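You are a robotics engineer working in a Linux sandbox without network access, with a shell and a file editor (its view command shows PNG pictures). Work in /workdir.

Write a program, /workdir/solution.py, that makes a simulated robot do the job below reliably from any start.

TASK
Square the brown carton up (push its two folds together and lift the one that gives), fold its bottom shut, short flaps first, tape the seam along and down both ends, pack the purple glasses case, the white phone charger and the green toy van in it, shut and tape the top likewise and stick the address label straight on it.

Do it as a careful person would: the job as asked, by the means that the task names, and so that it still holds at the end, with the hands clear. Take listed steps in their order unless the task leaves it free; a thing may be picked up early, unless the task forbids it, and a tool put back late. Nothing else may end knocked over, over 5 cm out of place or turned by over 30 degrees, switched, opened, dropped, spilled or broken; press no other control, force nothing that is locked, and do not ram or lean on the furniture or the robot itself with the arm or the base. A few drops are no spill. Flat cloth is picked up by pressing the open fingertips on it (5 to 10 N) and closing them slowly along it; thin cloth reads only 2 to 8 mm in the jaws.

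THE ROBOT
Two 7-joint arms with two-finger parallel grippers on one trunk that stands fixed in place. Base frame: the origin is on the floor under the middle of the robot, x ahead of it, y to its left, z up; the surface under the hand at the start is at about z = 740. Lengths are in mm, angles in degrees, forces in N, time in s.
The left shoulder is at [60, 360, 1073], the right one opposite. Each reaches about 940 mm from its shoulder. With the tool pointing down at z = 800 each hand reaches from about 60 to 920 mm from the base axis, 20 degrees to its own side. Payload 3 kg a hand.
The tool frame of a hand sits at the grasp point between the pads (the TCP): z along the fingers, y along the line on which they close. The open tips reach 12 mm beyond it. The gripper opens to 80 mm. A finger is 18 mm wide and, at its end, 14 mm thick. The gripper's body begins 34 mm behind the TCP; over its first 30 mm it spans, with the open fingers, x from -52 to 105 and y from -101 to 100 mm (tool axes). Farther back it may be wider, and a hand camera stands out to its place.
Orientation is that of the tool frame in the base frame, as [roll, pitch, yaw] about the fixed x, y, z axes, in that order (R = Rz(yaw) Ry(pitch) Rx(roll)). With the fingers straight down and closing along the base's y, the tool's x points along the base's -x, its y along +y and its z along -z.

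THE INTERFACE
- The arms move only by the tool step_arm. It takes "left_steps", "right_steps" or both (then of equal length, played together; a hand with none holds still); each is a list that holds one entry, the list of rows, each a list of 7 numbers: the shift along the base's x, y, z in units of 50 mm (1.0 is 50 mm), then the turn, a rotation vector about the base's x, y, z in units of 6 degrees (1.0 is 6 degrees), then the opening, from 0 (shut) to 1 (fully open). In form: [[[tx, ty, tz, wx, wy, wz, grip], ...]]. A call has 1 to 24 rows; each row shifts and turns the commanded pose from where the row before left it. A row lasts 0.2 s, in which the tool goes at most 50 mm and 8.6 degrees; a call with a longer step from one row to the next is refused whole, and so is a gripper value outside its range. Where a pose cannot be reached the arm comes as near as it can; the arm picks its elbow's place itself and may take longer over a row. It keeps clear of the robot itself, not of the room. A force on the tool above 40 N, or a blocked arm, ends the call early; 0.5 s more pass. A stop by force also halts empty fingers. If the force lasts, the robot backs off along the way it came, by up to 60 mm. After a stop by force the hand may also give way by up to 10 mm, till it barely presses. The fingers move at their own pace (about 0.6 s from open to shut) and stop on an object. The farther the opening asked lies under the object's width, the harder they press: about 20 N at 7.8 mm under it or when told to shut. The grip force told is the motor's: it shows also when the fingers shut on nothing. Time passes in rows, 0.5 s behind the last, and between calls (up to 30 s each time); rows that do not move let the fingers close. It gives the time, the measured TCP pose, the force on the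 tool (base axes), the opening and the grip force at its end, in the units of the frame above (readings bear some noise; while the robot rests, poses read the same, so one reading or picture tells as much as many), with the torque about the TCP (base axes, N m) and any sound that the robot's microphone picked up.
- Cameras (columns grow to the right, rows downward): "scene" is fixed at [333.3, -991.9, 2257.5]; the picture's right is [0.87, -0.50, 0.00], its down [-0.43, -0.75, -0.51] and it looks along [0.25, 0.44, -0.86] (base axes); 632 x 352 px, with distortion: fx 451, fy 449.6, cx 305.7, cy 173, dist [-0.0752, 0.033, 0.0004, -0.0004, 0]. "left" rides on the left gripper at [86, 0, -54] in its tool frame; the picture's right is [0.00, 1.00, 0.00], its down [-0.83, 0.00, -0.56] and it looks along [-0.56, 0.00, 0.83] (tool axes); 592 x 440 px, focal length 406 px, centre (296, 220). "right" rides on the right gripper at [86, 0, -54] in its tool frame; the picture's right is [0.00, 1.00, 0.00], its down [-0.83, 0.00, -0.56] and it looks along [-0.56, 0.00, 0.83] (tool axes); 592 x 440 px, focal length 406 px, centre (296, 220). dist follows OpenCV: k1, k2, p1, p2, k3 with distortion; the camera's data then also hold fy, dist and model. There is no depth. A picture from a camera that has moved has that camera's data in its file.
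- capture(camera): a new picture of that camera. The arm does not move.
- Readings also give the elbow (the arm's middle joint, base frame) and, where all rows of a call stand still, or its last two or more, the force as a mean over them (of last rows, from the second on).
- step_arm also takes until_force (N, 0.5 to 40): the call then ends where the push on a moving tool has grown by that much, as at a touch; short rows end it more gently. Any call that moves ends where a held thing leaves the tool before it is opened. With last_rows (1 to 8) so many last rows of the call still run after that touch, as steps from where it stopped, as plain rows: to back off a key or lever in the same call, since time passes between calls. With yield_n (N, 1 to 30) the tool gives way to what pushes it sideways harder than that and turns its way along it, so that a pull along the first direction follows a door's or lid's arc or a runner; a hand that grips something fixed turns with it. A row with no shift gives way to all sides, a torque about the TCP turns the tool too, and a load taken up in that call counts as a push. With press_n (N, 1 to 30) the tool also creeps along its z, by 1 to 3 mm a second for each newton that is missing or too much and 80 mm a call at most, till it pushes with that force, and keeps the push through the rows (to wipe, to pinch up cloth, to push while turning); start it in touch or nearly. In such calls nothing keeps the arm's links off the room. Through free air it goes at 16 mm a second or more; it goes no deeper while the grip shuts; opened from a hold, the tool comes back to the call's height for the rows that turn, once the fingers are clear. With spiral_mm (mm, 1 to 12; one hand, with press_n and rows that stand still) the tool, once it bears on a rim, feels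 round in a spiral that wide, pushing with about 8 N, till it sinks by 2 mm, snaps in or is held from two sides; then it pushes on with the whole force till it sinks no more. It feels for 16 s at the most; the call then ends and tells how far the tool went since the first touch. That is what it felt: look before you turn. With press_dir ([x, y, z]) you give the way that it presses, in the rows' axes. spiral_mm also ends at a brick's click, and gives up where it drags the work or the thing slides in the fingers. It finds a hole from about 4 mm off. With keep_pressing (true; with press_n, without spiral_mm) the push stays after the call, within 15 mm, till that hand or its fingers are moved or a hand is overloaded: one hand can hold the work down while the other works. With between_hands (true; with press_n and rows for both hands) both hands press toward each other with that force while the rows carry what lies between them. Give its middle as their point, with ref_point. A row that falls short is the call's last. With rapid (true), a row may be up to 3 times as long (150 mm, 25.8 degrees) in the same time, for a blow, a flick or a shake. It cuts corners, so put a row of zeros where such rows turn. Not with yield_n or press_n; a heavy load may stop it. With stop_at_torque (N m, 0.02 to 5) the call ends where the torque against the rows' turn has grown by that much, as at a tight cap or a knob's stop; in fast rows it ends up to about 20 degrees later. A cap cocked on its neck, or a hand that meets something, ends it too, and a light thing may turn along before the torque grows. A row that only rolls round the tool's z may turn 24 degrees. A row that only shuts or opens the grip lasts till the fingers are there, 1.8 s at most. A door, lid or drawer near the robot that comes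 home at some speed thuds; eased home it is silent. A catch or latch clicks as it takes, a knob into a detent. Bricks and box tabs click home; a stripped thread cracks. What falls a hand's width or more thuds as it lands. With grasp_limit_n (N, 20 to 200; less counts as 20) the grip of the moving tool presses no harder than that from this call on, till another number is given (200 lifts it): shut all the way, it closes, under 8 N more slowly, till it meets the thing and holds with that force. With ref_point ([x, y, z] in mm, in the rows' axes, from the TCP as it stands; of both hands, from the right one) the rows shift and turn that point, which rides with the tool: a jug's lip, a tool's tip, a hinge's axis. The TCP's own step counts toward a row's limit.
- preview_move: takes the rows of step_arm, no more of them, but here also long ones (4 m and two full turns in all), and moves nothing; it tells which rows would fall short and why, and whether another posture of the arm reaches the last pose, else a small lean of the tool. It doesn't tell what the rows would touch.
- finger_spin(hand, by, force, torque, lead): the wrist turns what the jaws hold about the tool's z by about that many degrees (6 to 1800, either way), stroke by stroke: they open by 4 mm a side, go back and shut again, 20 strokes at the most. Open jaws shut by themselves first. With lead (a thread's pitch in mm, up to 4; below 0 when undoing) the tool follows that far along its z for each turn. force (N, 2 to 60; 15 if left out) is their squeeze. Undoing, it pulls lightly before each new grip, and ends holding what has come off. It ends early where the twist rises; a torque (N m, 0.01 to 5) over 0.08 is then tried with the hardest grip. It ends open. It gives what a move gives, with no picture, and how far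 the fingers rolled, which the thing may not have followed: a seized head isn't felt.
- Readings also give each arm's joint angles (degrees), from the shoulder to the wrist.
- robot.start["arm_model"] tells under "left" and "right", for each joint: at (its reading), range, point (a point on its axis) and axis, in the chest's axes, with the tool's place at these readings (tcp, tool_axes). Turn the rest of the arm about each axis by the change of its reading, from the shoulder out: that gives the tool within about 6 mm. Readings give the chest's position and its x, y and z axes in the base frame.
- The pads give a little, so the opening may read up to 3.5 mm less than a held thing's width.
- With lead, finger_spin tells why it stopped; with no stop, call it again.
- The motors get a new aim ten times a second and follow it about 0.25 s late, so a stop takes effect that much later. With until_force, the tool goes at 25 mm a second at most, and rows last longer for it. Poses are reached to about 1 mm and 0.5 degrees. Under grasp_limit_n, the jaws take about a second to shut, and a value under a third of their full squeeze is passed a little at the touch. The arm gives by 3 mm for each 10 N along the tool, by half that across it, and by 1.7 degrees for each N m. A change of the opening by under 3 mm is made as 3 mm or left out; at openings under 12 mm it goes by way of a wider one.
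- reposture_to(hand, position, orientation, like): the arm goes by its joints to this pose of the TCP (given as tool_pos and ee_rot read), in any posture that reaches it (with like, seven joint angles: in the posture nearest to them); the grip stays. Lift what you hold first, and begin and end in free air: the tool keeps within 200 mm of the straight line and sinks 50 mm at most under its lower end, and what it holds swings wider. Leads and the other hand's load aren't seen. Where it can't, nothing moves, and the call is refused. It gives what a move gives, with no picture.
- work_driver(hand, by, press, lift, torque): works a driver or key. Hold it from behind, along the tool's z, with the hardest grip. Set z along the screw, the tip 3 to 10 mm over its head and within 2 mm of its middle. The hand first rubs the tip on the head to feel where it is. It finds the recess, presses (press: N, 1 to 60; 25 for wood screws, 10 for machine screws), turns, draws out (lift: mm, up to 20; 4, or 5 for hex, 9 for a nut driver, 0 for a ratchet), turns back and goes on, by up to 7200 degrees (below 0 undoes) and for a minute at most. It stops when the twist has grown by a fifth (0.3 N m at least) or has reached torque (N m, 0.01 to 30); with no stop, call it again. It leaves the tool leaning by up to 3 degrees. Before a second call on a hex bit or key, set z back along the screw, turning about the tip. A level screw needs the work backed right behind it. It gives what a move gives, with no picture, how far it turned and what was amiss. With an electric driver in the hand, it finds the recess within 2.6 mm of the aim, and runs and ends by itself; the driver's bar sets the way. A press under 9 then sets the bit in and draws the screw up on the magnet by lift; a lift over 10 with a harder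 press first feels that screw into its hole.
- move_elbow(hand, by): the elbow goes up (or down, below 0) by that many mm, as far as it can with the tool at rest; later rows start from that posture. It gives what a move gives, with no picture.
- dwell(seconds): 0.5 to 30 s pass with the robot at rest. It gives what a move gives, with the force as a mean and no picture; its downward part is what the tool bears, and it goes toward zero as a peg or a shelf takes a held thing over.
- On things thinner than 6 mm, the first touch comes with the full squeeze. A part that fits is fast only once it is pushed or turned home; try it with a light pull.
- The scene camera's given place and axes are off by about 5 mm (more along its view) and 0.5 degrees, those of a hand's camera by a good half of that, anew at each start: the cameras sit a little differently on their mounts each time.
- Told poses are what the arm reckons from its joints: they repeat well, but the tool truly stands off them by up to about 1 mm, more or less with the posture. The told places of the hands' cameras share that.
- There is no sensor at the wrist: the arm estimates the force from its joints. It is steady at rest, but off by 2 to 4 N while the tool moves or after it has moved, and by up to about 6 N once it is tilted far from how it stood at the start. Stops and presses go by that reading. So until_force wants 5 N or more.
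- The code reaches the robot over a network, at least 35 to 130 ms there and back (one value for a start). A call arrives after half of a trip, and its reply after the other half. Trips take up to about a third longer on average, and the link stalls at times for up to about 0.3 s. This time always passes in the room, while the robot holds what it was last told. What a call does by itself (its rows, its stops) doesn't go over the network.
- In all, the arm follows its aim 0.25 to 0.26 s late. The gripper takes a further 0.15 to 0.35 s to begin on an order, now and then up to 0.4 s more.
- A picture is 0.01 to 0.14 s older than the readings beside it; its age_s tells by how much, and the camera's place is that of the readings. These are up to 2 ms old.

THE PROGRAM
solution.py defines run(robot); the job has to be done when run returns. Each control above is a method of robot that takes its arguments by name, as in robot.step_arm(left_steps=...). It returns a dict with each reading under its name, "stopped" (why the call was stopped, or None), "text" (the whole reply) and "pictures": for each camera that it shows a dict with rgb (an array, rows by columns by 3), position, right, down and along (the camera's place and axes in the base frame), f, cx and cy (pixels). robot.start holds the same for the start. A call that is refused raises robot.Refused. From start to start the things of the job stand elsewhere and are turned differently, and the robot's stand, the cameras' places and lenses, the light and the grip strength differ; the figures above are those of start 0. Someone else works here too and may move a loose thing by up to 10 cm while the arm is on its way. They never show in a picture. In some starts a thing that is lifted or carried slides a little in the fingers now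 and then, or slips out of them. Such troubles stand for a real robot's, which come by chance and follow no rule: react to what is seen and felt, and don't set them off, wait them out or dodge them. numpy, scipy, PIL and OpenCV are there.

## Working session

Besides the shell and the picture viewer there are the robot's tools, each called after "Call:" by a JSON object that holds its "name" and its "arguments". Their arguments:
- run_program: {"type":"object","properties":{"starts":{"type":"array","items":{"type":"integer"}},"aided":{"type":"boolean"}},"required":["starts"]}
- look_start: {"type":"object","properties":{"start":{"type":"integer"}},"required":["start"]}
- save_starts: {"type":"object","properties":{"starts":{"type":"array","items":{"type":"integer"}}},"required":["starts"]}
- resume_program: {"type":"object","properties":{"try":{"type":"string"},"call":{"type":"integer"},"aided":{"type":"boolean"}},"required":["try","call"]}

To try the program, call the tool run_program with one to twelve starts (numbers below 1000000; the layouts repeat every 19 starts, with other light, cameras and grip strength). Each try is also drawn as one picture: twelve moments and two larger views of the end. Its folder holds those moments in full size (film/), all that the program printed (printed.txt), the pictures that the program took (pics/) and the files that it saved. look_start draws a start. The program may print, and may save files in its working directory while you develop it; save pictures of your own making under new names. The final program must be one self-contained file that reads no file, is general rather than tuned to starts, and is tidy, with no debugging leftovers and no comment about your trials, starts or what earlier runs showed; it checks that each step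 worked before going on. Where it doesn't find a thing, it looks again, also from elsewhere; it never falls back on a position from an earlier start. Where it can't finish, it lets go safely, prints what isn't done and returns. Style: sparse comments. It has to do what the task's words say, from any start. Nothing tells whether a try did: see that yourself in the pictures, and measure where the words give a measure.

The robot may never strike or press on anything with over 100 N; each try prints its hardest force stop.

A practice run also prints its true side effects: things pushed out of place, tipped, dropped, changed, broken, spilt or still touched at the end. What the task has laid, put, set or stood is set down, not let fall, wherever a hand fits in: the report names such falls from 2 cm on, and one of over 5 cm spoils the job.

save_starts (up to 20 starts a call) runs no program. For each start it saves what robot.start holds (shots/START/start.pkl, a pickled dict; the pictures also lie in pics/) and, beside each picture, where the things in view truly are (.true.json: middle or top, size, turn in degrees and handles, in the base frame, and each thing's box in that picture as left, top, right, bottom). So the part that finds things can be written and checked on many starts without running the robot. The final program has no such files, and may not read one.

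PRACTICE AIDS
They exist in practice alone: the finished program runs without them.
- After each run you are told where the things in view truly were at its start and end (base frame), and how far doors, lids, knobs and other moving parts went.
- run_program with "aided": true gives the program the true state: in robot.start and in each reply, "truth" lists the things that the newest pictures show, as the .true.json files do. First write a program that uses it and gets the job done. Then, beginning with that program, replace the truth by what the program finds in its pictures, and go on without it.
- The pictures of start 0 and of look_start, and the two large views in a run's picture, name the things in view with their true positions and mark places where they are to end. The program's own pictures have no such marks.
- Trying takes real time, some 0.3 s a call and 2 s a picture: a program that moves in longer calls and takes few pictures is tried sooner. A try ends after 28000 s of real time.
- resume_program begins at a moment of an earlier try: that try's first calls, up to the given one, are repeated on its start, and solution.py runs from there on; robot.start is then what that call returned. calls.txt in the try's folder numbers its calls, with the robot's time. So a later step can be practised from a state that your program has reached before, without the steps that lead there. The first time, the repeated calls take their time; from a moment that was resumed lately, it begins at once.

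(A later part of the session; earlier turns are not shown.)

View /workdir/pics/m.png

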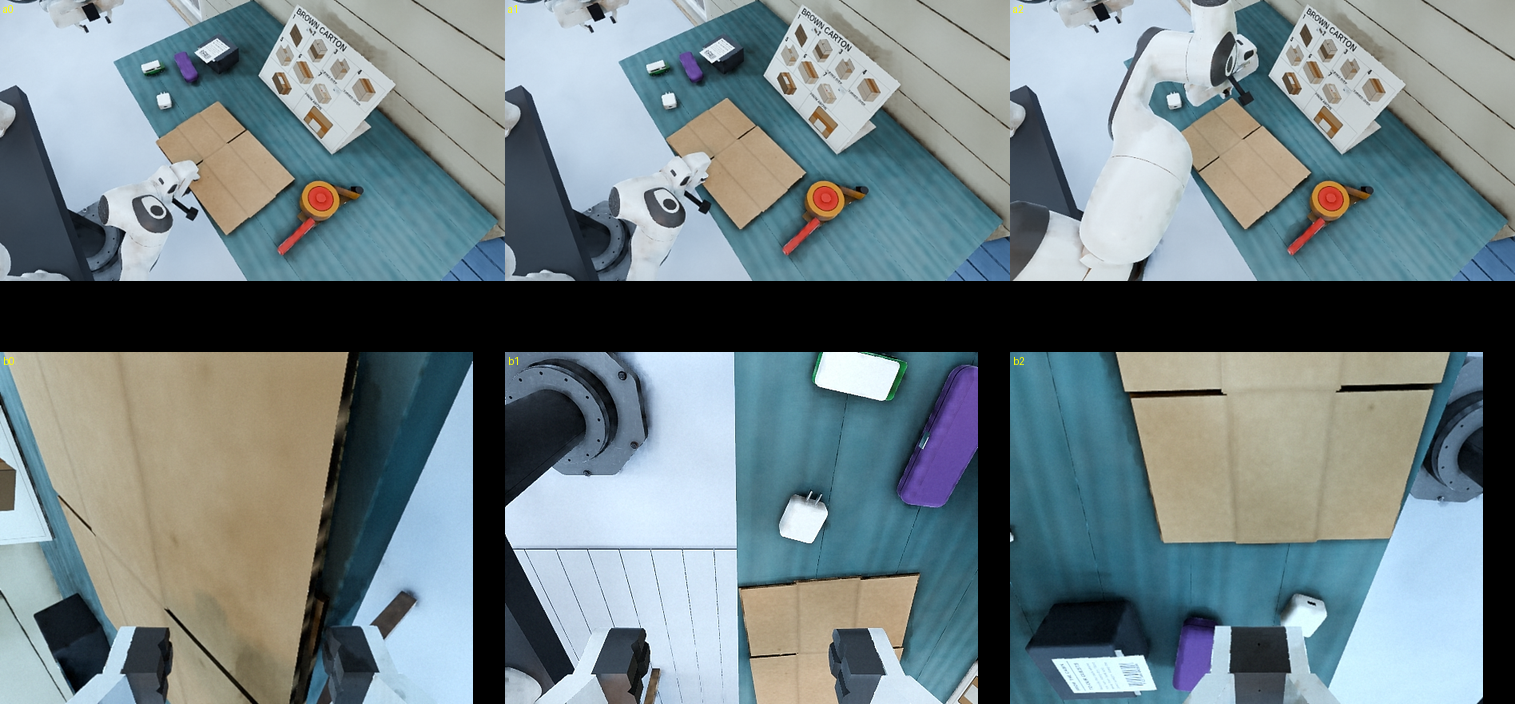

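```bash
cd /workdir; ls; ls dev runs; cat dev/lib0.py; cat dev/mk.sh
```

```text
__pycache__
dev
pics
runs
shots
solution.py
start0
dev:
e1.py
kin.py
lg
lib0.py
mk.sh
mont.py
off.py
vis0.py

runs:
002_start9
003_start9
004_start9
005_start9
006_start2
007_start2
008_start2
009_start2
010_start2
011_start2
012_start2
013_start2
014_start2
import numpy as np, cv2, json
from scipy.spatial.transform import Rotation as Rot

A=lambda *v: np.array(v[0] if len(v)==1 else v,float)
def unit(v): v=np.asarray(v,float); return v/np.linalg.norm(v)
def rot(axis,deg): return Rot.from_rotvec(unit(axis)*np.radians(deg)).as_matrix()
def frame(z,x=None,y=None):
    z=unit(z)
    if x is not None:
        x=unit(np.asarray(x,float)-z*np.dot(x,z)); y=np.cross(z,x)
    else:
        y=unit(np.asarray(y,float)-z*np.dot(y,z)); x=np.cross(y,z)
    return np.column_stack([x,y,z])
X,Y,Z=np.eye(3)
DOWN=frame(-Z,x=-X)
np.set_printoptions(precision=1,suppress=True,linewidth=200)

class Bot:
    def __init__(s,robot):
        s.robot=robot; s.r=robot.start
        s.grip={h:s.r[h+'_finger_gap']/80 for h in('left','right')}
        for h in s.grip:
            if s.r[h+'_grasp_force']>5: s.grip[h]=0
        s.cmd={}; s.sync()
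    def sync(s,*hs):
        for h in hs or('left','right'): s.cmd[h]=(s.pos(h),s.ori(h))
    def cp(s,h): return s.cmd[h][0].copy()
    def cr(s,h): return s.cmd[h][1].copy()
    def pos(s,h): return A(s.r[h+'_tool_pos'])
    def ori(s,h): return Rot.from_euler('xyz',s.r[h+'_ee_rot'],degrees=True).as_matrix()
    def force(s,h): return A(s.r[h+'_ft_force'])
    def rows(s,h,way,step=40,turn=7):
        p,R=s.cmd[h]; g=s.grip[h]; out=[]
        for w in way:
            q=p if w[0] is None else A(w[0]); Q=R if len(w)<2 or w[1] is None else w[1]
            g2=g if len(w)<3 or w[2] is None else w[2]/80
            rv=np.degrees(Rot.from_matrix(Q@R.T).as_rotvec())
            n=max(1,int(np.ceil(max(np.linalg.norm(q-p)/step,np.linalg.norm(rv)/turn))))
            if len(w)>3: n=max(n,w[3])
            for i in range(n): out.append([*((q-p)/n/50),*(rv/n/6),float(np.clip(g2,0,1))])
            p,R,g=q,Q,g2
        s.cmd[h]=(p,R)
        return [[float(x) for x in r] for r in out]
    def go(s,left=None,right=None,step=40,turn=7,**kw):
        rows={h:s.rows(h,w,step,turn) for h,w in(('left',left),('right',right)) if w is not None}
        n=max(len(r) for r in rows.values())
        for h,r in rows.items(): r+= [[0]*6+[r[-1][6]]]*(n-len(r))
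        for i in range(0,n,24):
            s.r=s.robot.step_arm(**{h+'_steps':[r[i:i+24]] for h,r in rows.items()},**kw)
            for h,r in rows.items(): s.grip[h]=r[i:i+24][-1][6]
            if s.r['stopped']:
                print('   stopped:',s.r['stopped']); s.sync(); break
        odd=[l for l in s.r['text'].split('\n') if l and not l.startswith(('left_','right_','right j','left j','chest','clock','stopped'))]
        if odd: print('   note:',odd)
        return s.r['stopped']
    def mv(s,h,p=None,R=None,g=None,**kw): return s.go(**{h:[(p,R,g)]},**kw)
    def st(s,tag=''):
        print(tag,'t=%.1f'%s.r['clock'],*[f"{h[0]}: {s.pos(h)} {A(s.r[h+'_ee_rot'])} F{s.force(h)} gap {s.r[h+'_finger_gap']} gf {s.r[h+'_grasp_force']}" for h in('left','right')],sep=' | ')
    def cap(s,c,name=None):
        c_=s.robot.capture(camera=c); s.r={**s.r,**c_}; p=c_['pictures'][c]
        if name:
            cv2.imwrite(name+'.png',p['rgb'][...,::-1])
            json.dump({k:(np.asarray(v).tolist()) for k,v in p.items() if k!='rgb'},open(name+'.json','w'))
        return p
    def truth(s):
        t=s.r.get('truth') or []
        if isinstance(t,dict): t=t['things']
        return {x['name']:x for x in t}
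    def repost(s,h,p,R,like=None):
        kw={} if like is None else {'like':[float(x) for x in like]}
        s.r=s.robot.reposture_to(hand=h,position=[float(x) for x in p],orientation=[float(x) for x in Rot.from_matrix(R).as_euler('xyz',degrees=True)],**kw); s.cmd[h]=(A(p),R)
CAM_P=A(86,0,-54); CAM_R=np.column_stack([[0,1,0],[-.8274,0,-.5615],[-.5615,0,.8274]])
def look_pose(target,along,dist,right=Y):
    along=unit(along); r=unit(A(right)-along*np.dot(right,along)); d=np.cross(along,r)
    R=np.column_stack([r,d,along])@np.linalg.inv(CAM_R)
    R=Rot.from_matrix(R).as_matrix()
    return A(target)-along*dist-R@CAM_P,R
def hinges(b):
    T=b.truth()
    return ' '.join(''.join(w[0] for w in n.split()[2:])+'=%g'%t['now'] for n,t in sorted(T.items()) if 'now' in t)+(' in%s yaw%g'%(T['brown carton inside']['top'],T['brown carton inside']['yaw']) if 'brown carton inside' in T else '')
def fs(b,tag=''): print(tag,'L',b.pos('left'),b.force('left'),'R',b.pos('right'),b.force('right'),hinges(b))
def tilt(d,t,cam):
    """fingers lean t degrees from straight down toward the level direction d; camera on d's side (cam=1) or opposite"""
    z=-Z*np.cos(np.radians(t))+unit(d)*np.sin(np.radians(t))
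    return frame(z,x=cam*(unit(d)*np.cos(np.radians(t))+Z*np.sin(np.radians(t))))
def print(*a,**k):
    import builtins
    with open('log.txt','a') as f: builtins.print(*a,**k,file=f)
def wall(b):
    T=b.truth()
    for n in('left','right'):
        if f'brown carton {n} wall' in T: return T[f'brown carton {n} wall']['now']
    if 'brown carton back wall' in T: return 180-T['brown carton back wall']['now']
#!/bin/bash
cd /workdir; cat dev/lib0.py dev/kin.py "$@" > solution.py; python3 -m py_compile solution.py
```

```bash
cd /workdir; cat dev/e1.py; cat dev/kin.py; cat dev/off.py; cat dev/vis0.py; cat dev/mont.py; nproc; free -g
```

```text
def run(robot):
    b=Bot(robot)
    u=rot(Z,-85)@X; w=np.cross(Z,u)
    b.go(left=[(b.cp('left')-20*u,),(b.cp('left')-20*u+100*Z,),((550,200,1050),rot(Z,-90)@DOWN)],right=[(b.cp('right')+20*u+10*Z,),(b.cp('right')+20*u+100*Z,)],step=20); fs(b)
    T=b.truth(); f=T['brown carton back bottom flap']; print(f)
    H=A(f['pivot'])-63*u
    def ori(a,lean=0):
        R=frame(w*np.cos(np.radians(a))-Z*np.sin(np.radians(a)),x=u); return rot(R[:,1],lean)@R
    a=42; R=ori(a); m=-w*np.sin(np.radians(a))-Z*np.cos(np.radians(a))
    p=H-72*w-14*Z-25*m
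    b.go(right=[(p-50*w+120*Z,R,50),(p-45*w,)]); fs(b,'pre')
    b.go(right=[(p,)],step=10); fs(b,'in'); b.cap('scene','a0'); b.cap('right','b0')
    g=H-70*R[:,2]
    b.go(right=[(g,R,0,5),(None,None,0,3)],step=10); fs(b,'pinch'); print(b.r['right_finger_gap'],b.r['right_grasp_force']); b.cap('scene','a1')
    end=A(720,-200,0)
    for r in (20,42,60,75,90):
        t=np.radians(r); R=ori(max(r,42))
        h=(g if False else H)*(1-r/90)+end*r/90; h[2]=742+185*np.sin(t)+66*np.cos(t)+(8 if r<90 else 3)
        b.go(right=[(h-70*R[:,2],R)],step=20,turn=5); fs(b,r)
    b.cap('scene','a2'); b.cap('left','b1'); b.cap('right','b2'); fs(b)
    for n,t in b.truth().items():
        if 'carton' in n: print(t)
class Arm:
    """Kinematics from robot.start['arm_model']."""
    def __init__(s,start,h):
        m=start['arm_model'][h]
        C=A(start['chest axes']).T; c=A(start['chest position'])
        s.at=A(m['at']); s.lo,s.hi=A(m['range']).T
        s.pt=A(m['point'])@C.T+c; s.ax=np.array([unit(a) for a in A(m['axis'])@C.T])
        s.tcp=C@A(m['tcp'])+c; s.R0=Rot.from_matrix(C@A(m['tool_axes']).T).as_matrix()
    def fk(s,q,full=False):
        R=np.eye(3); t=np.zeros(3); P=[]; W=[]
        Rs=Rot.from_rotvec(s.ax*np.radians(q-s.at)[:,None]).as_matrix()
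        for p,a,Ri in zip(s.pt,s.ax,Rs):
            P.append(R@p+t); W.append(R@a)
            t=t+R@(p-Ri@p); R=R@Ri
        p=R@s.tcp+t; R=R@s.R0
        return (p,R,np.array(P),np.array(W)) if full else (p,R)
    def ik(s,p,R,q0,it=60,center=0.0):
        q=A(q0).copy()
        for i in range(it):
            pp,RR,P,W=s.fk(q,True)
            e=np.r_[(p-pp)/300,Rot.from_matrix(R@RR.T).as_rotvec()]
            err=np.linalg.norm(e)
            if err<1e-3 and (center==0 or i>it//2): break
            J=np.vstack([np.cross(W,pp-P).T/300,W.T])
            free=np.ones(7)
            for _ in range(3):
                Jf=J*free; Ji=Jf.T@np.linalg.inv(Jf@Jf.T+1e-3*np.eye(6))
                dq=np.degrees(Ji@(e*min(1,.4/max(err,1e-9))))
                if center and i<it*.7:
                    u=(q-(s.lo+s.hi)/2)/((s.hi-s.lo)/2)
                    dq+=(np.eye(7)-Ji@Jf)@(-center*u**5*free)
                bad=((q+dq<s.lo)|(q+dq>s.hi))&(free>0)
                if not bad.any(): break
                free[bad]=0
            q=np.clip(q+dq,s.lo,s.hi)
        return q,err*300
    def margin(s,q): return np.minimum(q-s.lo,s.hi-q).min()
import pickle,sys
exec(open('/workdir/dev/lib0.py').read()); exec(open('/workdir/dev/kin.py').read())
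S=pickle.load(open('/workdir/shots/9/start.pkl','rb'))
ARM={h:Arm(S,h) for h in('left','right')}
def best(h,p,R,n=12,seed=0):
    a=ARM[h]; rng=np.random.default_rng(seed); out=[]
    for i in range(n):
        q0=a.at if i==0 else np.clip(a.at+rng.normal(0,1,7)*A(40,30,40,30,70,50,80),a.lo,a.hi)
        q,e=a.ik(A(p),R,q0,center=20)
        if e<2: out.append((a.margin(q),q))
    return sorted(out,key=lambda x:-x[0])
exec(open('/workdir/dev/vis0.py').read())
import glob
def rundir(n): return sorted(glob.glob('/workdir/runs/*'))[-1] if n=='last' else glob.glob(f'/workdir/runs/{n:03d}_*')[0]
def load(n,name):
    d=rundir(n); c=json.load(open(f'{d}/{name}.json')); c['rgb']=cv2.imread(f'{d}/{name}.png')[...,::-1].copy(); return c
def show(im): cv2.imwrite('/workdir/pics/m.png',np.ascontiguousarray(im[...,::-1]))
def grid(im,x0,y0,res,step=10):
    im=im.copy()
    for x in range(int(np.ceil(x0/step))*step,int(x0+im.shape[1]*res),step):
        u=int((x-x0)/res); cv2.line(im,(u,0),(u,8),(255,255,0),1)
        if x%(2*step)==0: cv2.putText(im,str(x),(u-10,20),0,.35,(255,255,0),1)
        for y in range(int(np.ceil(y0/step))*step,int(y0+im.shape[0]*res),step): cv2.circle(im,(u,int((y-y0)/res)),1,(255,255,0),-1)
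    for y in range(int(np.ceil(y0/step))*step,int(y0+im.shape[0]*res),step):
        if y%(2*step)==0: cv2.putText(im,str(y),(0,int((y-y0)/res)+4),0,.35,(255,255,0),1)
    return im
import builtins; print=builtins.print
def track(h,poses,q0=None,verbose=True,center=6):
    a=ARM[h]; q=a.at if q0 is None else A(q0); p,R=a.fk(q); out=[]
    for P,Q in poses:
        rv=Rot.from_matrix(Q@R.T).as_rotvec(); n=int(max(np.linalg.norm(P-p)/40,np.degrees(np.linalg.norm(rv))/8))+1
        for i in range(1,n+1):
            q,e=a.ik(p+(P-p)*i/n,Rot.from_rotvec(rv*i/n).as_matrix()@R,q,it=12,center=center)
        q,e=a.ik(A(P),Q,q,it=20)
        p,R=A(P),Q; out.append((q,e))
        if verbose: print(h[0],A(P),np.round(q).astype(int),'err %.0f margin %.0f'%(e,a.margin(q)))
    return out
def project(c,P):
    D=np.asarray(P,float)-A(c['position']); x=D@A(c['right']); y=D@A(c['down']); z=D@A(c['along'])
    z=np.where(z<1,1e-3,z); x,y=x/z,y/z
    if 'dist' in c:
        k1,k2,p1,p2,k3=c['dist']; r2=x*x+y*y; k=1+k1*r2+k2*r2**2+k3*r2**3
        x,y=x*k+2*p1*x*y+p2*(r2+2*x*x),y*k+p1*(r2+2*y*y)+2*p2*x*y
    return np.stack([c['cx']+c['f']*x,c['cy']+c.get('fy',c['f'])*y],-1)
def ortho(c,o,ex,ey,w,h,res=1.):
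    u,v=np.meshgrid(np.arange(w)*res,np.arange(h)*res)
    uv=project(c,A(o)+u[...,None]*A(ex)+v[...,None]*A(ey)).astype(np.float32)
    return cv2.remap(c['rgb'],uv[...,0]-.5,uv[...,1]-.5,cv2.INTER_CUBIC)
def ray(c,u,v):
    return unit(A(c['along'])+A(c['right'])*(u-c['cx'])/c['f']+A(c['down'])*(v-c['cy'])/c.get('fy',c['f']))
def hit(c,u,v,z):
    d=ray(c,u,v); o=A(c['position']); return o+d*(z-o[2])/d[2]
def tri(obs):
    M=np.zeros((3,3)); b=np.zeros(3)
    for c,u,v in obs:
        d=ray(c,u,v); Pm=np.eye(3)-np.outer(d,d); M+=Pm; b+=Pm@A(c['position'])
    return np.linalg.solve(M,b)
import sys,glob,os
from PIL import Image,ImageDraw
# usage: mont.py cols scale run name...
cols=int(sys.argv[1]); sc=float(sys.argv[2])
run=sys.argv[3]
d=sorted(glob.glob('/workdir/runs/*'))[-1] if run=='last' else glob.glob(f'/workdir/runs/{int(run):03d}_*')[0]
fs=[]
for n in sys.argv[4:]: fs+=sorted(glob.glob(f'{d}/{n}.png'))
ims=[Image.open(f).convert('RGB') for f in fs]
w=int(max(i.width for i in ims)*sc); h=int(max(i.height for i in ims)*sc)
M=Image.new('RGB',(w*cols,h*((len(ims)+cols-1)//cols)))
for j,(f,im) in enumerate(zip(fs,ims)):
    im=im.resize((int(im.width*sc),int(im.height*sc)),Image.LANCZOS); ImageDraw.Draw(im).text((3,3),os.path.basename(f)[:-4],fill=(255,255,0))
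    M.paste(im,(w*(j%cols),h*(j//cols)))
M.save('/workdir/pics/m.png'); print(d,len(ims),M.size)
2
               total        used        free      shared  buff/cache   available
Mem:               3           0           3           0           0           3
Swap:              0           0           0
```

```bash
cd /workdir; cat runs/012_start2/calls.txt | cut -c1-150; cat runs/012_start2/log.txt | cut -c1-220; cat runs/013_start2/calls.txt | cut -c1-150; cat runs/013_start2/log.txt | cut -c1-220; ls runs/013_start2 runs/013_start2/film
```

```text
1 4.2 s step_arm
2 8.2 s step_arm
3 9.2 s step_arm
4 10.2 s step_arm
5 11.2 s step_arm
6 12.2 s step_arm
7 13.3 s step_arm
8 14.4 s step_arm
9 15.4 s step_arm
10 16.6 s step_arm
11 17.6 s step_arm
12 18.6 s step_arm
13 19.7 s step_arm
14 20.7 s step_arm
15 21.8 s step_arm
16 22.8 s step_arm
17 23.8 s step_arm
18 24.8 s step_arm
19 25.9 s step_arm
20 26.9 s step_arm
21 27.0 s capture
22 28.2 s step_arm
23 29.7 s step_arm
24 31.5 s step_arm
25 33.3 s step_arm
26 33.5 s capture
27 35.5 s step_arm
28 37.7 s step_arm
29 37.8 s capture
30 40.1 s step_arm
31 41.9 s step_arm
32 42.0 s capture
33 44.6 s step_arm
34 46.6 s step_arm
35 48.2 s step_arm
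36 53.6 s step_arm
37 55.3 s step_arm
38 56.9 s step_arm
39 58.5 s step_arm
40 60.1 s step_arm
41 60.2 s capture
42 61.9 s step_arm
43 63.7 s step_arm
44 65.5 s step_arm
45 67.4 s step_arm
46 69.1 s step_arm
47 70.8 s step_arm
48 75.1 s step_arm
49 75.3 s capture
50 95.9 s dwell
 L [662.6 -59.  791.9] [ 2.9  3.  -0.7] R [ 690.1 -385.9  902.7] [-1.4 -3.6 10.6] bbf=0 btf=0 bw=99.1 fbf=0.5 lbf=0 ltf=0 lw=80.9 rbf=-0 rtf=-0 rw=80.9
90 L [662.6 -58.8 792. ] [ 3.2  3.5 -0.7] R [ 687.8 -359.9  909.9] [-1.4 -4.1 24. ] bbf=0 btf=0 bw=89.4 fbf=0.5 lbf=0 ltf=0 lw=90.6 rbf=-0 rtf=-0 rw=90.6
l L [ 549.5  299.3 1049. ] [ 0.   0.2 -0.2] R [ 686.8 -355.4  899.8] [-0.1  1.6  2.2] bbf=0 btf=0 bw=158.6 fbf=0.8 lbf=0.2 ltf=0.2 lw=21.4 rbf=0.5 rtf=0.4 rw=21.4
100 L [ 549.5  299.4 1049.2] [-0.4  0.6 -0.5] R [ 684.7 -325.9  897.9] [-0.2  1.6  1.9] bbf=0 btf=0 bw=158.6 fbf=0.8 lbf=0.2 ltf=0.2 lw=21.4 rbf=0.5 rtf=0.4 rw=21.4
110 L [ 549.5  299.4 1049.2] [-0.3  0.6 -0.5] R [ 681.2 -298.   890. ] [-1.9  2.7  1. ] bbf=0 btf=0 bw=158.6 fbf=0.8 lbf=0.2 ltf=0.2 lw=21.4 rbf=0.5 rtf=0.4 rw=21.4
120 L [ 549.4  299.3 1049.2] [-0.5  0.6 -0.5] R [ 679.2 -270.   877.3] [0.3 1.6 1. ] bbf=0 btf=0 bw=158.6 fbf=0.8 lbf=0.2 ltf=0.2 lw=21.4 rbf=0.5 rtf=0.4 rw=21.4
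130 L [ 549.4  299.4 1049.3] [-0.3  0.8 -0.4] R [ 676.8 -246.2  860.4] [-0.6  1.9  1.4] bbf=0 btf=0 bw=158.6 fbf=0.8 lbf=0.2 ltf=0.2 lw=21.4 rbf=0.5 rtf=0.4 rw=21.4
120 L [ 549.5  299.4 1049.2] [-0.2  0.9 -0.5] R [ 679.1 -270.3  877.9] [-1.6  0.8  0.8] bbf=0 btf=0 bw=158.6 fbf=0.8 lbf=0.2 ltf=0.2 lw=21.4 rbf=0.5 rtf=0.4 rw=21.4
110 L [ 549.5  299.4 1049.2] [-0.1  0.9 -0.4] R [ 681.6 -297.3  892.7] [-0.4  1.4  2.6] bbf=0 btf=0 bw=158.6 fbf=0.8 lbf=0.2 ltf=0.2 lw=21.4 rbf=0.5 rtf=0.4 rw=21.4
100 L [ 549.5  299.3 1049.2] [-0.3  1.  -0.4] R [ 684.  -326.2  903.8] [-0.6  2.1  1.8] bbf=0 btf=0 bw=158.6 fbf=0.8 lbf=0.2 ltf=0.2 lw=21.4 rbf=0.5 rtf=0.4 rw=21.4
90 L [ 549.4  299.5 1049.2] [-0.1  0.9 -0.4] R [ 685.8 -355.8  909.3] [-1.5  0.5  2. ] bbf=0 btf=0 bw=158.6 fbf=0.8 lbf=0.2 ltf=0.2 lw=21.4 rbf=0.5 rtf=0.4 rw=21.4
80 L [ 549.5  299.3 1049.2] [-0.1  0.9 -0.5] R [ 689.  -385.5  909.9] [-0.1  2.6  0.7] bbf=0 btf=0 bw=158.6 fbf=0.8 lbf=0.2 ltf=0.2 lw=21.4 rbf=0.5 rtf=0.4 rw=21.4
free L [ 549.5  299.4 1049.2] [-0.1  0.9 -0.5] R [ 688.8 -385.1  940.4] [-1.1  1.2  1.8] bbf=0 btf=0 bw=158.6 fbf=0.8 lbf=0.2 ltf=0.2 lw=21.4 rbf=0.5 rtf=0.4 rw=21.4
free L [ 549.4  299.4 1049.2] [0.4 1.  0.7] R [ 548.5 -447.3 1044. ] [ 0.3 -0.7 -0.1] bbf=0 btf=0 bw=158.6 lbf=0.2 rbf=0.5 rtf=0.4 rw=21.4
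free L [ 549.5  299.4 1049.2] [0.4 0.9 0.8] R [ 548.6 -447.2 1044. ] [ 0.6 -0.8 -0.1] bbf=0 btf=0 bw=158.6 lbf=0.2 rbf=0.5 rtf=0.4 rw=21.4
1 3.4 s step_arm
2 5.6 s step_arm
3 8.1 s step_arm
4 9.5 s step_arm
5 10.9 s step_arm
6 12.5 s step_arm
7 14.2 s step_arm
8 16.4 s step_arm
9 18.4 s step_arm
10 18.5 s capture
11 21.1 s step_arm
12 23.6 s step_arm
13 25.8 s step_arm
14 25.9 s capture
15 27.1 s step_arm
16 28.3 s step_arm
17 29.8 s step_arm
18 29.9 s capture
19 31.5 s step_arm
20 33.0 s step_arm
21 34.5 s step_arm
22 34.6 s capture
23 35.9 s step_arm
24 37.4 s step_arm
25 38.9 s step_arm
26 40.7 s step_arm
27 42.5 s step_arm
28 43.9 s step_arm
29 44.9 s step_arm
30 45.0 s capture
 L [660.2 -48.4 754.5] [-0.4 -0.7  0.9] R [ 699.4 -496.7  760.5] [0.4 0.  0.6] bbf=0 btf=0 bw=178 fbf=0 ftf=0 lbf=0 ltf=0 lw=2 in[628.0, -192.0, 828.0] yaw-85
squeeze L [664.5 -59.8 753.6] [-3.8 28.3  4.5] R [ 697.5 -487.9  762.8] [  0.8 -27.3  -0.2] bbf=0 btf=0 bw=177.3 fbf=0 ftf=0 lbf=0 ltf=0 lw=2.7 in[629.0, -193.0, 829.0] yaw-85
6 L [664.5 -59.8 753.6] [-3.2 28.   4. ] R [ 697.2 -486.8  775.6] [  1.6 -27.3   0.6] bbf=0 btf=0 bw=173 fbf=0 ftf=0 lbf=0 ltf=0 lw=7 in[629.0, -193.0, 828.0] yaw-85
10 L [664.4 -59.8 753.6] [-0.8 24.   3. ] R [ 697.9 -484.9  787.6] [  0.8 -22.2   3.4] bbf=0 btf=0 bw=168.9 fbf=0 ftf=0 lbf=0 ltf=0 lw=11.1 in[629.0, -193.0, 829.0] yaw-85
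15 L [663.6 -59.3 753.9] [-1.2 18.   2.1] R [ 697.1 -481.5  801.1] [  1.9 -16.1   2.1] bbf=0 btf=0 bw=164.3 fbf=0.1 ftf=0 lbf=0 ltf=0 lw=15.7 in[629.0, -193.0, 829.0] yaw-85
20 L [662.3 -58.8 753.7] [ 0.3 13.4  1. ] R [ 697.9 -477.   814.3] [  2.  -12.6   3.3] bbf=0 btf=0 bw=159.5 fbf=0.1 ftf=0 lbf=0 ltf=0 lw=20.5 in[628.0, -193.0, 829.0] yaw-85
(0, 20, 20, 7) L [661.  -60.3 837.5] [ 1.   3.  -0.4] R [ 697.3 -474.8  837.5] [ 0.8 -3.  -1.8] bbf=0 btf=0 bw=144.9 fbf=0.1 ftf=0 lbf=0 ltf=0 lw=35.1 in[628.0, -213.0, 881.0] yaw-85
(0, 45, 20, 7) L [660.1 -59.  872.5] [ 1.4  3.  -0.1] R [ 697.8 -477.2  871.7] [-0.8 -1.4 -0.2] bbf=0 btf=0 bw=144.2 fbf=0.1 ftf=0 lbf=0 ltf=0 lw=35.8 in[632.0, -214.0, 921.0] yaw-85
(30, 60, 20, 7) L [660.4 -58.5 878.5] [ 3.   3.2 -1.3] R [ 697.  -477.4  877.8] [-0.6 -3.3  3.1] bbf=0 btf=0 bw=144.3 fbf=0.1 ftf=1.4 lbf=0 ltf=0 lw=35.7 in[725.0, -206.0, 908.0] yaw-89
(60, 75, 20, 7) L [657.1 -58.6 892. ] [ 4.4  3.8 -1.5] R [ 693.3 -476.6  891.5] [-0.5 -1.4  2. ] bbf=0 btf=0 bw=144 fbf=0.1 ftf=1.5 lbf=0 ltf=0 lw=36 in[712.0, -207.0, 908.0] yaw-89
(90, 80, 20, 7) L [655.  -59.2 889.2] [ 3.6  4.2 -0.7] R [ 691.4 -475.8  889. ] [-1.1 -1.3  2.6] bbf=0 btf=0 bw=143.2 fbf=0.1 ftf=1.5 lbf=0 ltf=0 lw=36.8 in[687.0, -210.0, 897.0] yaw-88
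(90, 80, 40, 3) L [656.1 -64.6 881.9] [ 4.1  5.7 -1. ] R [ 691.3 -471.2  881. ] [-0.7 -2.1  1.3] bbf=0 btf=0 bw=135.1 fbf=0.1 lbf=0 ltf=0 lw=44.9 rbf=-0 rtf=0.7 in[681.0, -218.0, 883.0] yaw-87
(90, 80, 60, 3) L [657.4 -76.  882.3] [ 2.  10.8  2.6] R [ 690.  -459.1  882.7] [-1.3 -6.6  6. ] bbf=0 btf=0 bw=120.7 fbf=0.1 lbf=0 ltf=0 lw=59.4 rbf=-0 rtf=0.8 in[677.0, -233.0, 870.0] yaw-84
   stopped: stopped in row 5 (left hand): the force on the tool passed its limit at 49 N (the readings are from after the stop); the commanded pose is now the measured one
   note: ['stops so far: 1, the hardest at 49 N']
(90, 80, 90, 3) L [662.8 -80.7 886. ] [3.5 4.8 0.7] R [ 689.4 -455.4  888.1] [-0.3 -3.4  4. ] bbf=0.6 btf=0 bw=117.6 fbf=0.1 ftf=1.2 lbf=0 ltf=0 lw=62.5 rbf=-0 rtf=0.8 in[681.0, -237.0, 871.0] yaw-85
   stopped: stopped in row 5 (left hand): the force on the tool passed its limit at 53 N (the readings are from after the stop); the commanded pose is now the measured one
   note: ['stops so far: 2, the hardest at 53 N']
(90, 80, 110, 3) L [668.6 -83.3 889.6] [4.2 6.6 0.6] R [ 688.6 -450.4  894. ] [-0.8 -4.4  4.5] bbf=0.6 btf=0 bw=113.7 fbf=0.1 ftf=1.2 lbf=0 ltf=0 lw=66.3 rbf=-0.3 rtf=0.8 in[685.0, -240.0, 872.0] yaw-85
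   stopped: stopped in row 5 (left hand): the force on the tool passed its limit at 46 N (the readings are from after the stop); the commanded pose is now the measured one
   note: ['stops so far: 3, the hardest at 53 N']
(90, 80, 130, 3) L [674.  -84.7 892.5] [3.5 8.6 1.4] R [ 688.4 -442.9  900.6] [-1.6 -4.   5.2] bbf=0.5 btf=0 bw=109.4 fbf=0.1 ftf=1.2 lbf=0 ltf=0 lw=70.6 rbf=-0.4 rtf=0.8 in[688.0, -241.0, 874.0] yaw-86
   stopped: stopped in row 5 (left hand): the force on the tool passed its limit at 49 N (the readings are from after the stop); the commanded pose is now the measured one
   note: ['stops so far: 4, the hardest at 53 N']
(90, 80, 150, 3) L [679.3 -86.7 896.2] [3.8 8.1 1.6] R [ 687.8 -439.1  903.7] [-2.2 -5.   5.2] bbf=0.5 btf=0 bw=106.8 fbf=0.1 ftf=1.2 lbf=0 ltf=0 lw=73.2 rbf=-0.4 rtf=0.8 in[691.0, -243.0, 875.0] yaw-87
   stopped: stopped in row 3 (left hand): the force on the tool passed its limit at 58 N (the readings are from after the stop); the commanded pose is now the measured one
   note: ['stops so far: 5, the hardest at 58 N']
(90, 80, 150, 3) L [685.  -87.4 898.6] [3.3 7.8 2.5] R [ 687.8 -435.1  906.5] [ 0.  -7.   4.6] bbf=1.1 btf=0 bw=104.7 fbf=0.1 ftf=1.2 lbf=0 ltf=0 lw=75.3 rbf=-0.4 rtf=0.8 in[694.0, -244.0, 875.0] yaw-88
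   stopped: stopped in row 5 (left hand): the force on the tool passed its limit at 47 N (the readings are from after the stop); the commanded pose is now the measured one
   note: ['stops so far: 6, the hardest at 58 N']
(90, 80, 130, 0) L [688.4 -87.1 898.1] [4.4 7.2 2.3] R [ 687.5 -432.   908.9] [-1.7 -4.1  7.8] bbf=1.1 btf=0 bw=103.6 fbf=0.1 ftf=1.2 lbf=0.1 ltf=0 lw=76.4 rbf=-0.5 rtf=0.8 in[696.0, -243.0, 875.0] yaw-89
   stopped: stopped in row 5 (left hand): the force on the tool passed its limit at 44 N (the readings are from after the stop); the commanded pose is now the measured one
   note: ['stops so far: 7, the hardest at 58 N']
(90, 80, 110, 0) L [689.2 -84.7 896. ] [3.8 8.8 3. ] R [ 689.3 -434.8  905.8] [-1.1 -6.1  5.2] bbf=1.1 btf=0 bw=105.8 fbf=0.1 ftf=1.2 lbf=0.1 ltf=0 lw=74.2 rbf=-0.4 rtf=0.8 in[698.0, -241.0, 875.0] yaw-89
   stopped: stopped in row 6 (left hand): the force on the tool passed its limit at 46 N (the readings are from after the stop); the commanded pose is now the measured one
   note: ['stops so far: 8, the hardest at 58 N']
(90, 80, 90, 0) L [682.9 -80.1 889. ] [5.3 9.2 2.1] R [ 690.5 -446.8  892.6] [ 0.2 -4.3  5.5] bbf=1.4 btf=0 bw=113.8 fbf=1.2 ftf=1.1 lbf=0.1 ltf=0 lw=66.3 rbf=0.8 rtf=0.8 in[695.0, -236.0, 873.0] yaw-87
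   note: ['stops so far: 8, the hardest at 58 N']
(90, 80, 70, 0) L [660.3 -76.3 877.9] [ 2.3 29.9 11.7] R [ 688.7 -456.5  878.7] [  0.1 -18.   14.6] bbf=0.2 btf=0 bw=120.8 fbf=3.7 ftf=1.1 lbf=-0.1 ltf=0 lw=59.2 rbf=3.6 rtf=0.8 in[680.0, -232.0, 869.0] yaw-81
   note: ['stops so far: 8, the hardest at 58 N']
(90, 80, 50, 0) L [653.4 -72.2 874.8] [4.9 3.2 0.1] R [ 689.5 -463.7  873.6] [-1.8  1.5  3.1] bbf=0.3 btf=0 bw=124.7 fbf=1.2 lbf=-0.1 ltf=0 lw=55.3 rbf=2.1 rtf=0.8 in[686.0, -228.0, 869.0] yaw-81
   note: ['stops so far: 8, the hardest at 58 N']
(90, 80, 30, 0) L [651.9 -60.6 875.1] [ 4.2  0.9 -1. ] R [ 691.5 -477.   875. ] [-2.7  2.4  7.6] bbf=0.3 btf=0 bw=158.3 fbf=1 lbf=-0 ltf=0.3 lw=21.7 rbf=0.8 rtf=0.7 in[676.0, -186.0, 828.0] yaw-82
runs/013_start2:
a0.json
a0.png
a1.json
a1.png
a2.json
a2.png
a3.json
a3.png
a4.json
a4.png
calls.txt
film
film.png
log.txt
pics
printed.txt
solution.py

runs/013_start2/film:
00_0s.png
01_6s.png
02_11s.png
03_16s.png
04_19s.png
05_24s.png
06_26s.png
07_30s.png
08_35s.png
09_41s.png
10_45s.png
11_45s.png
```

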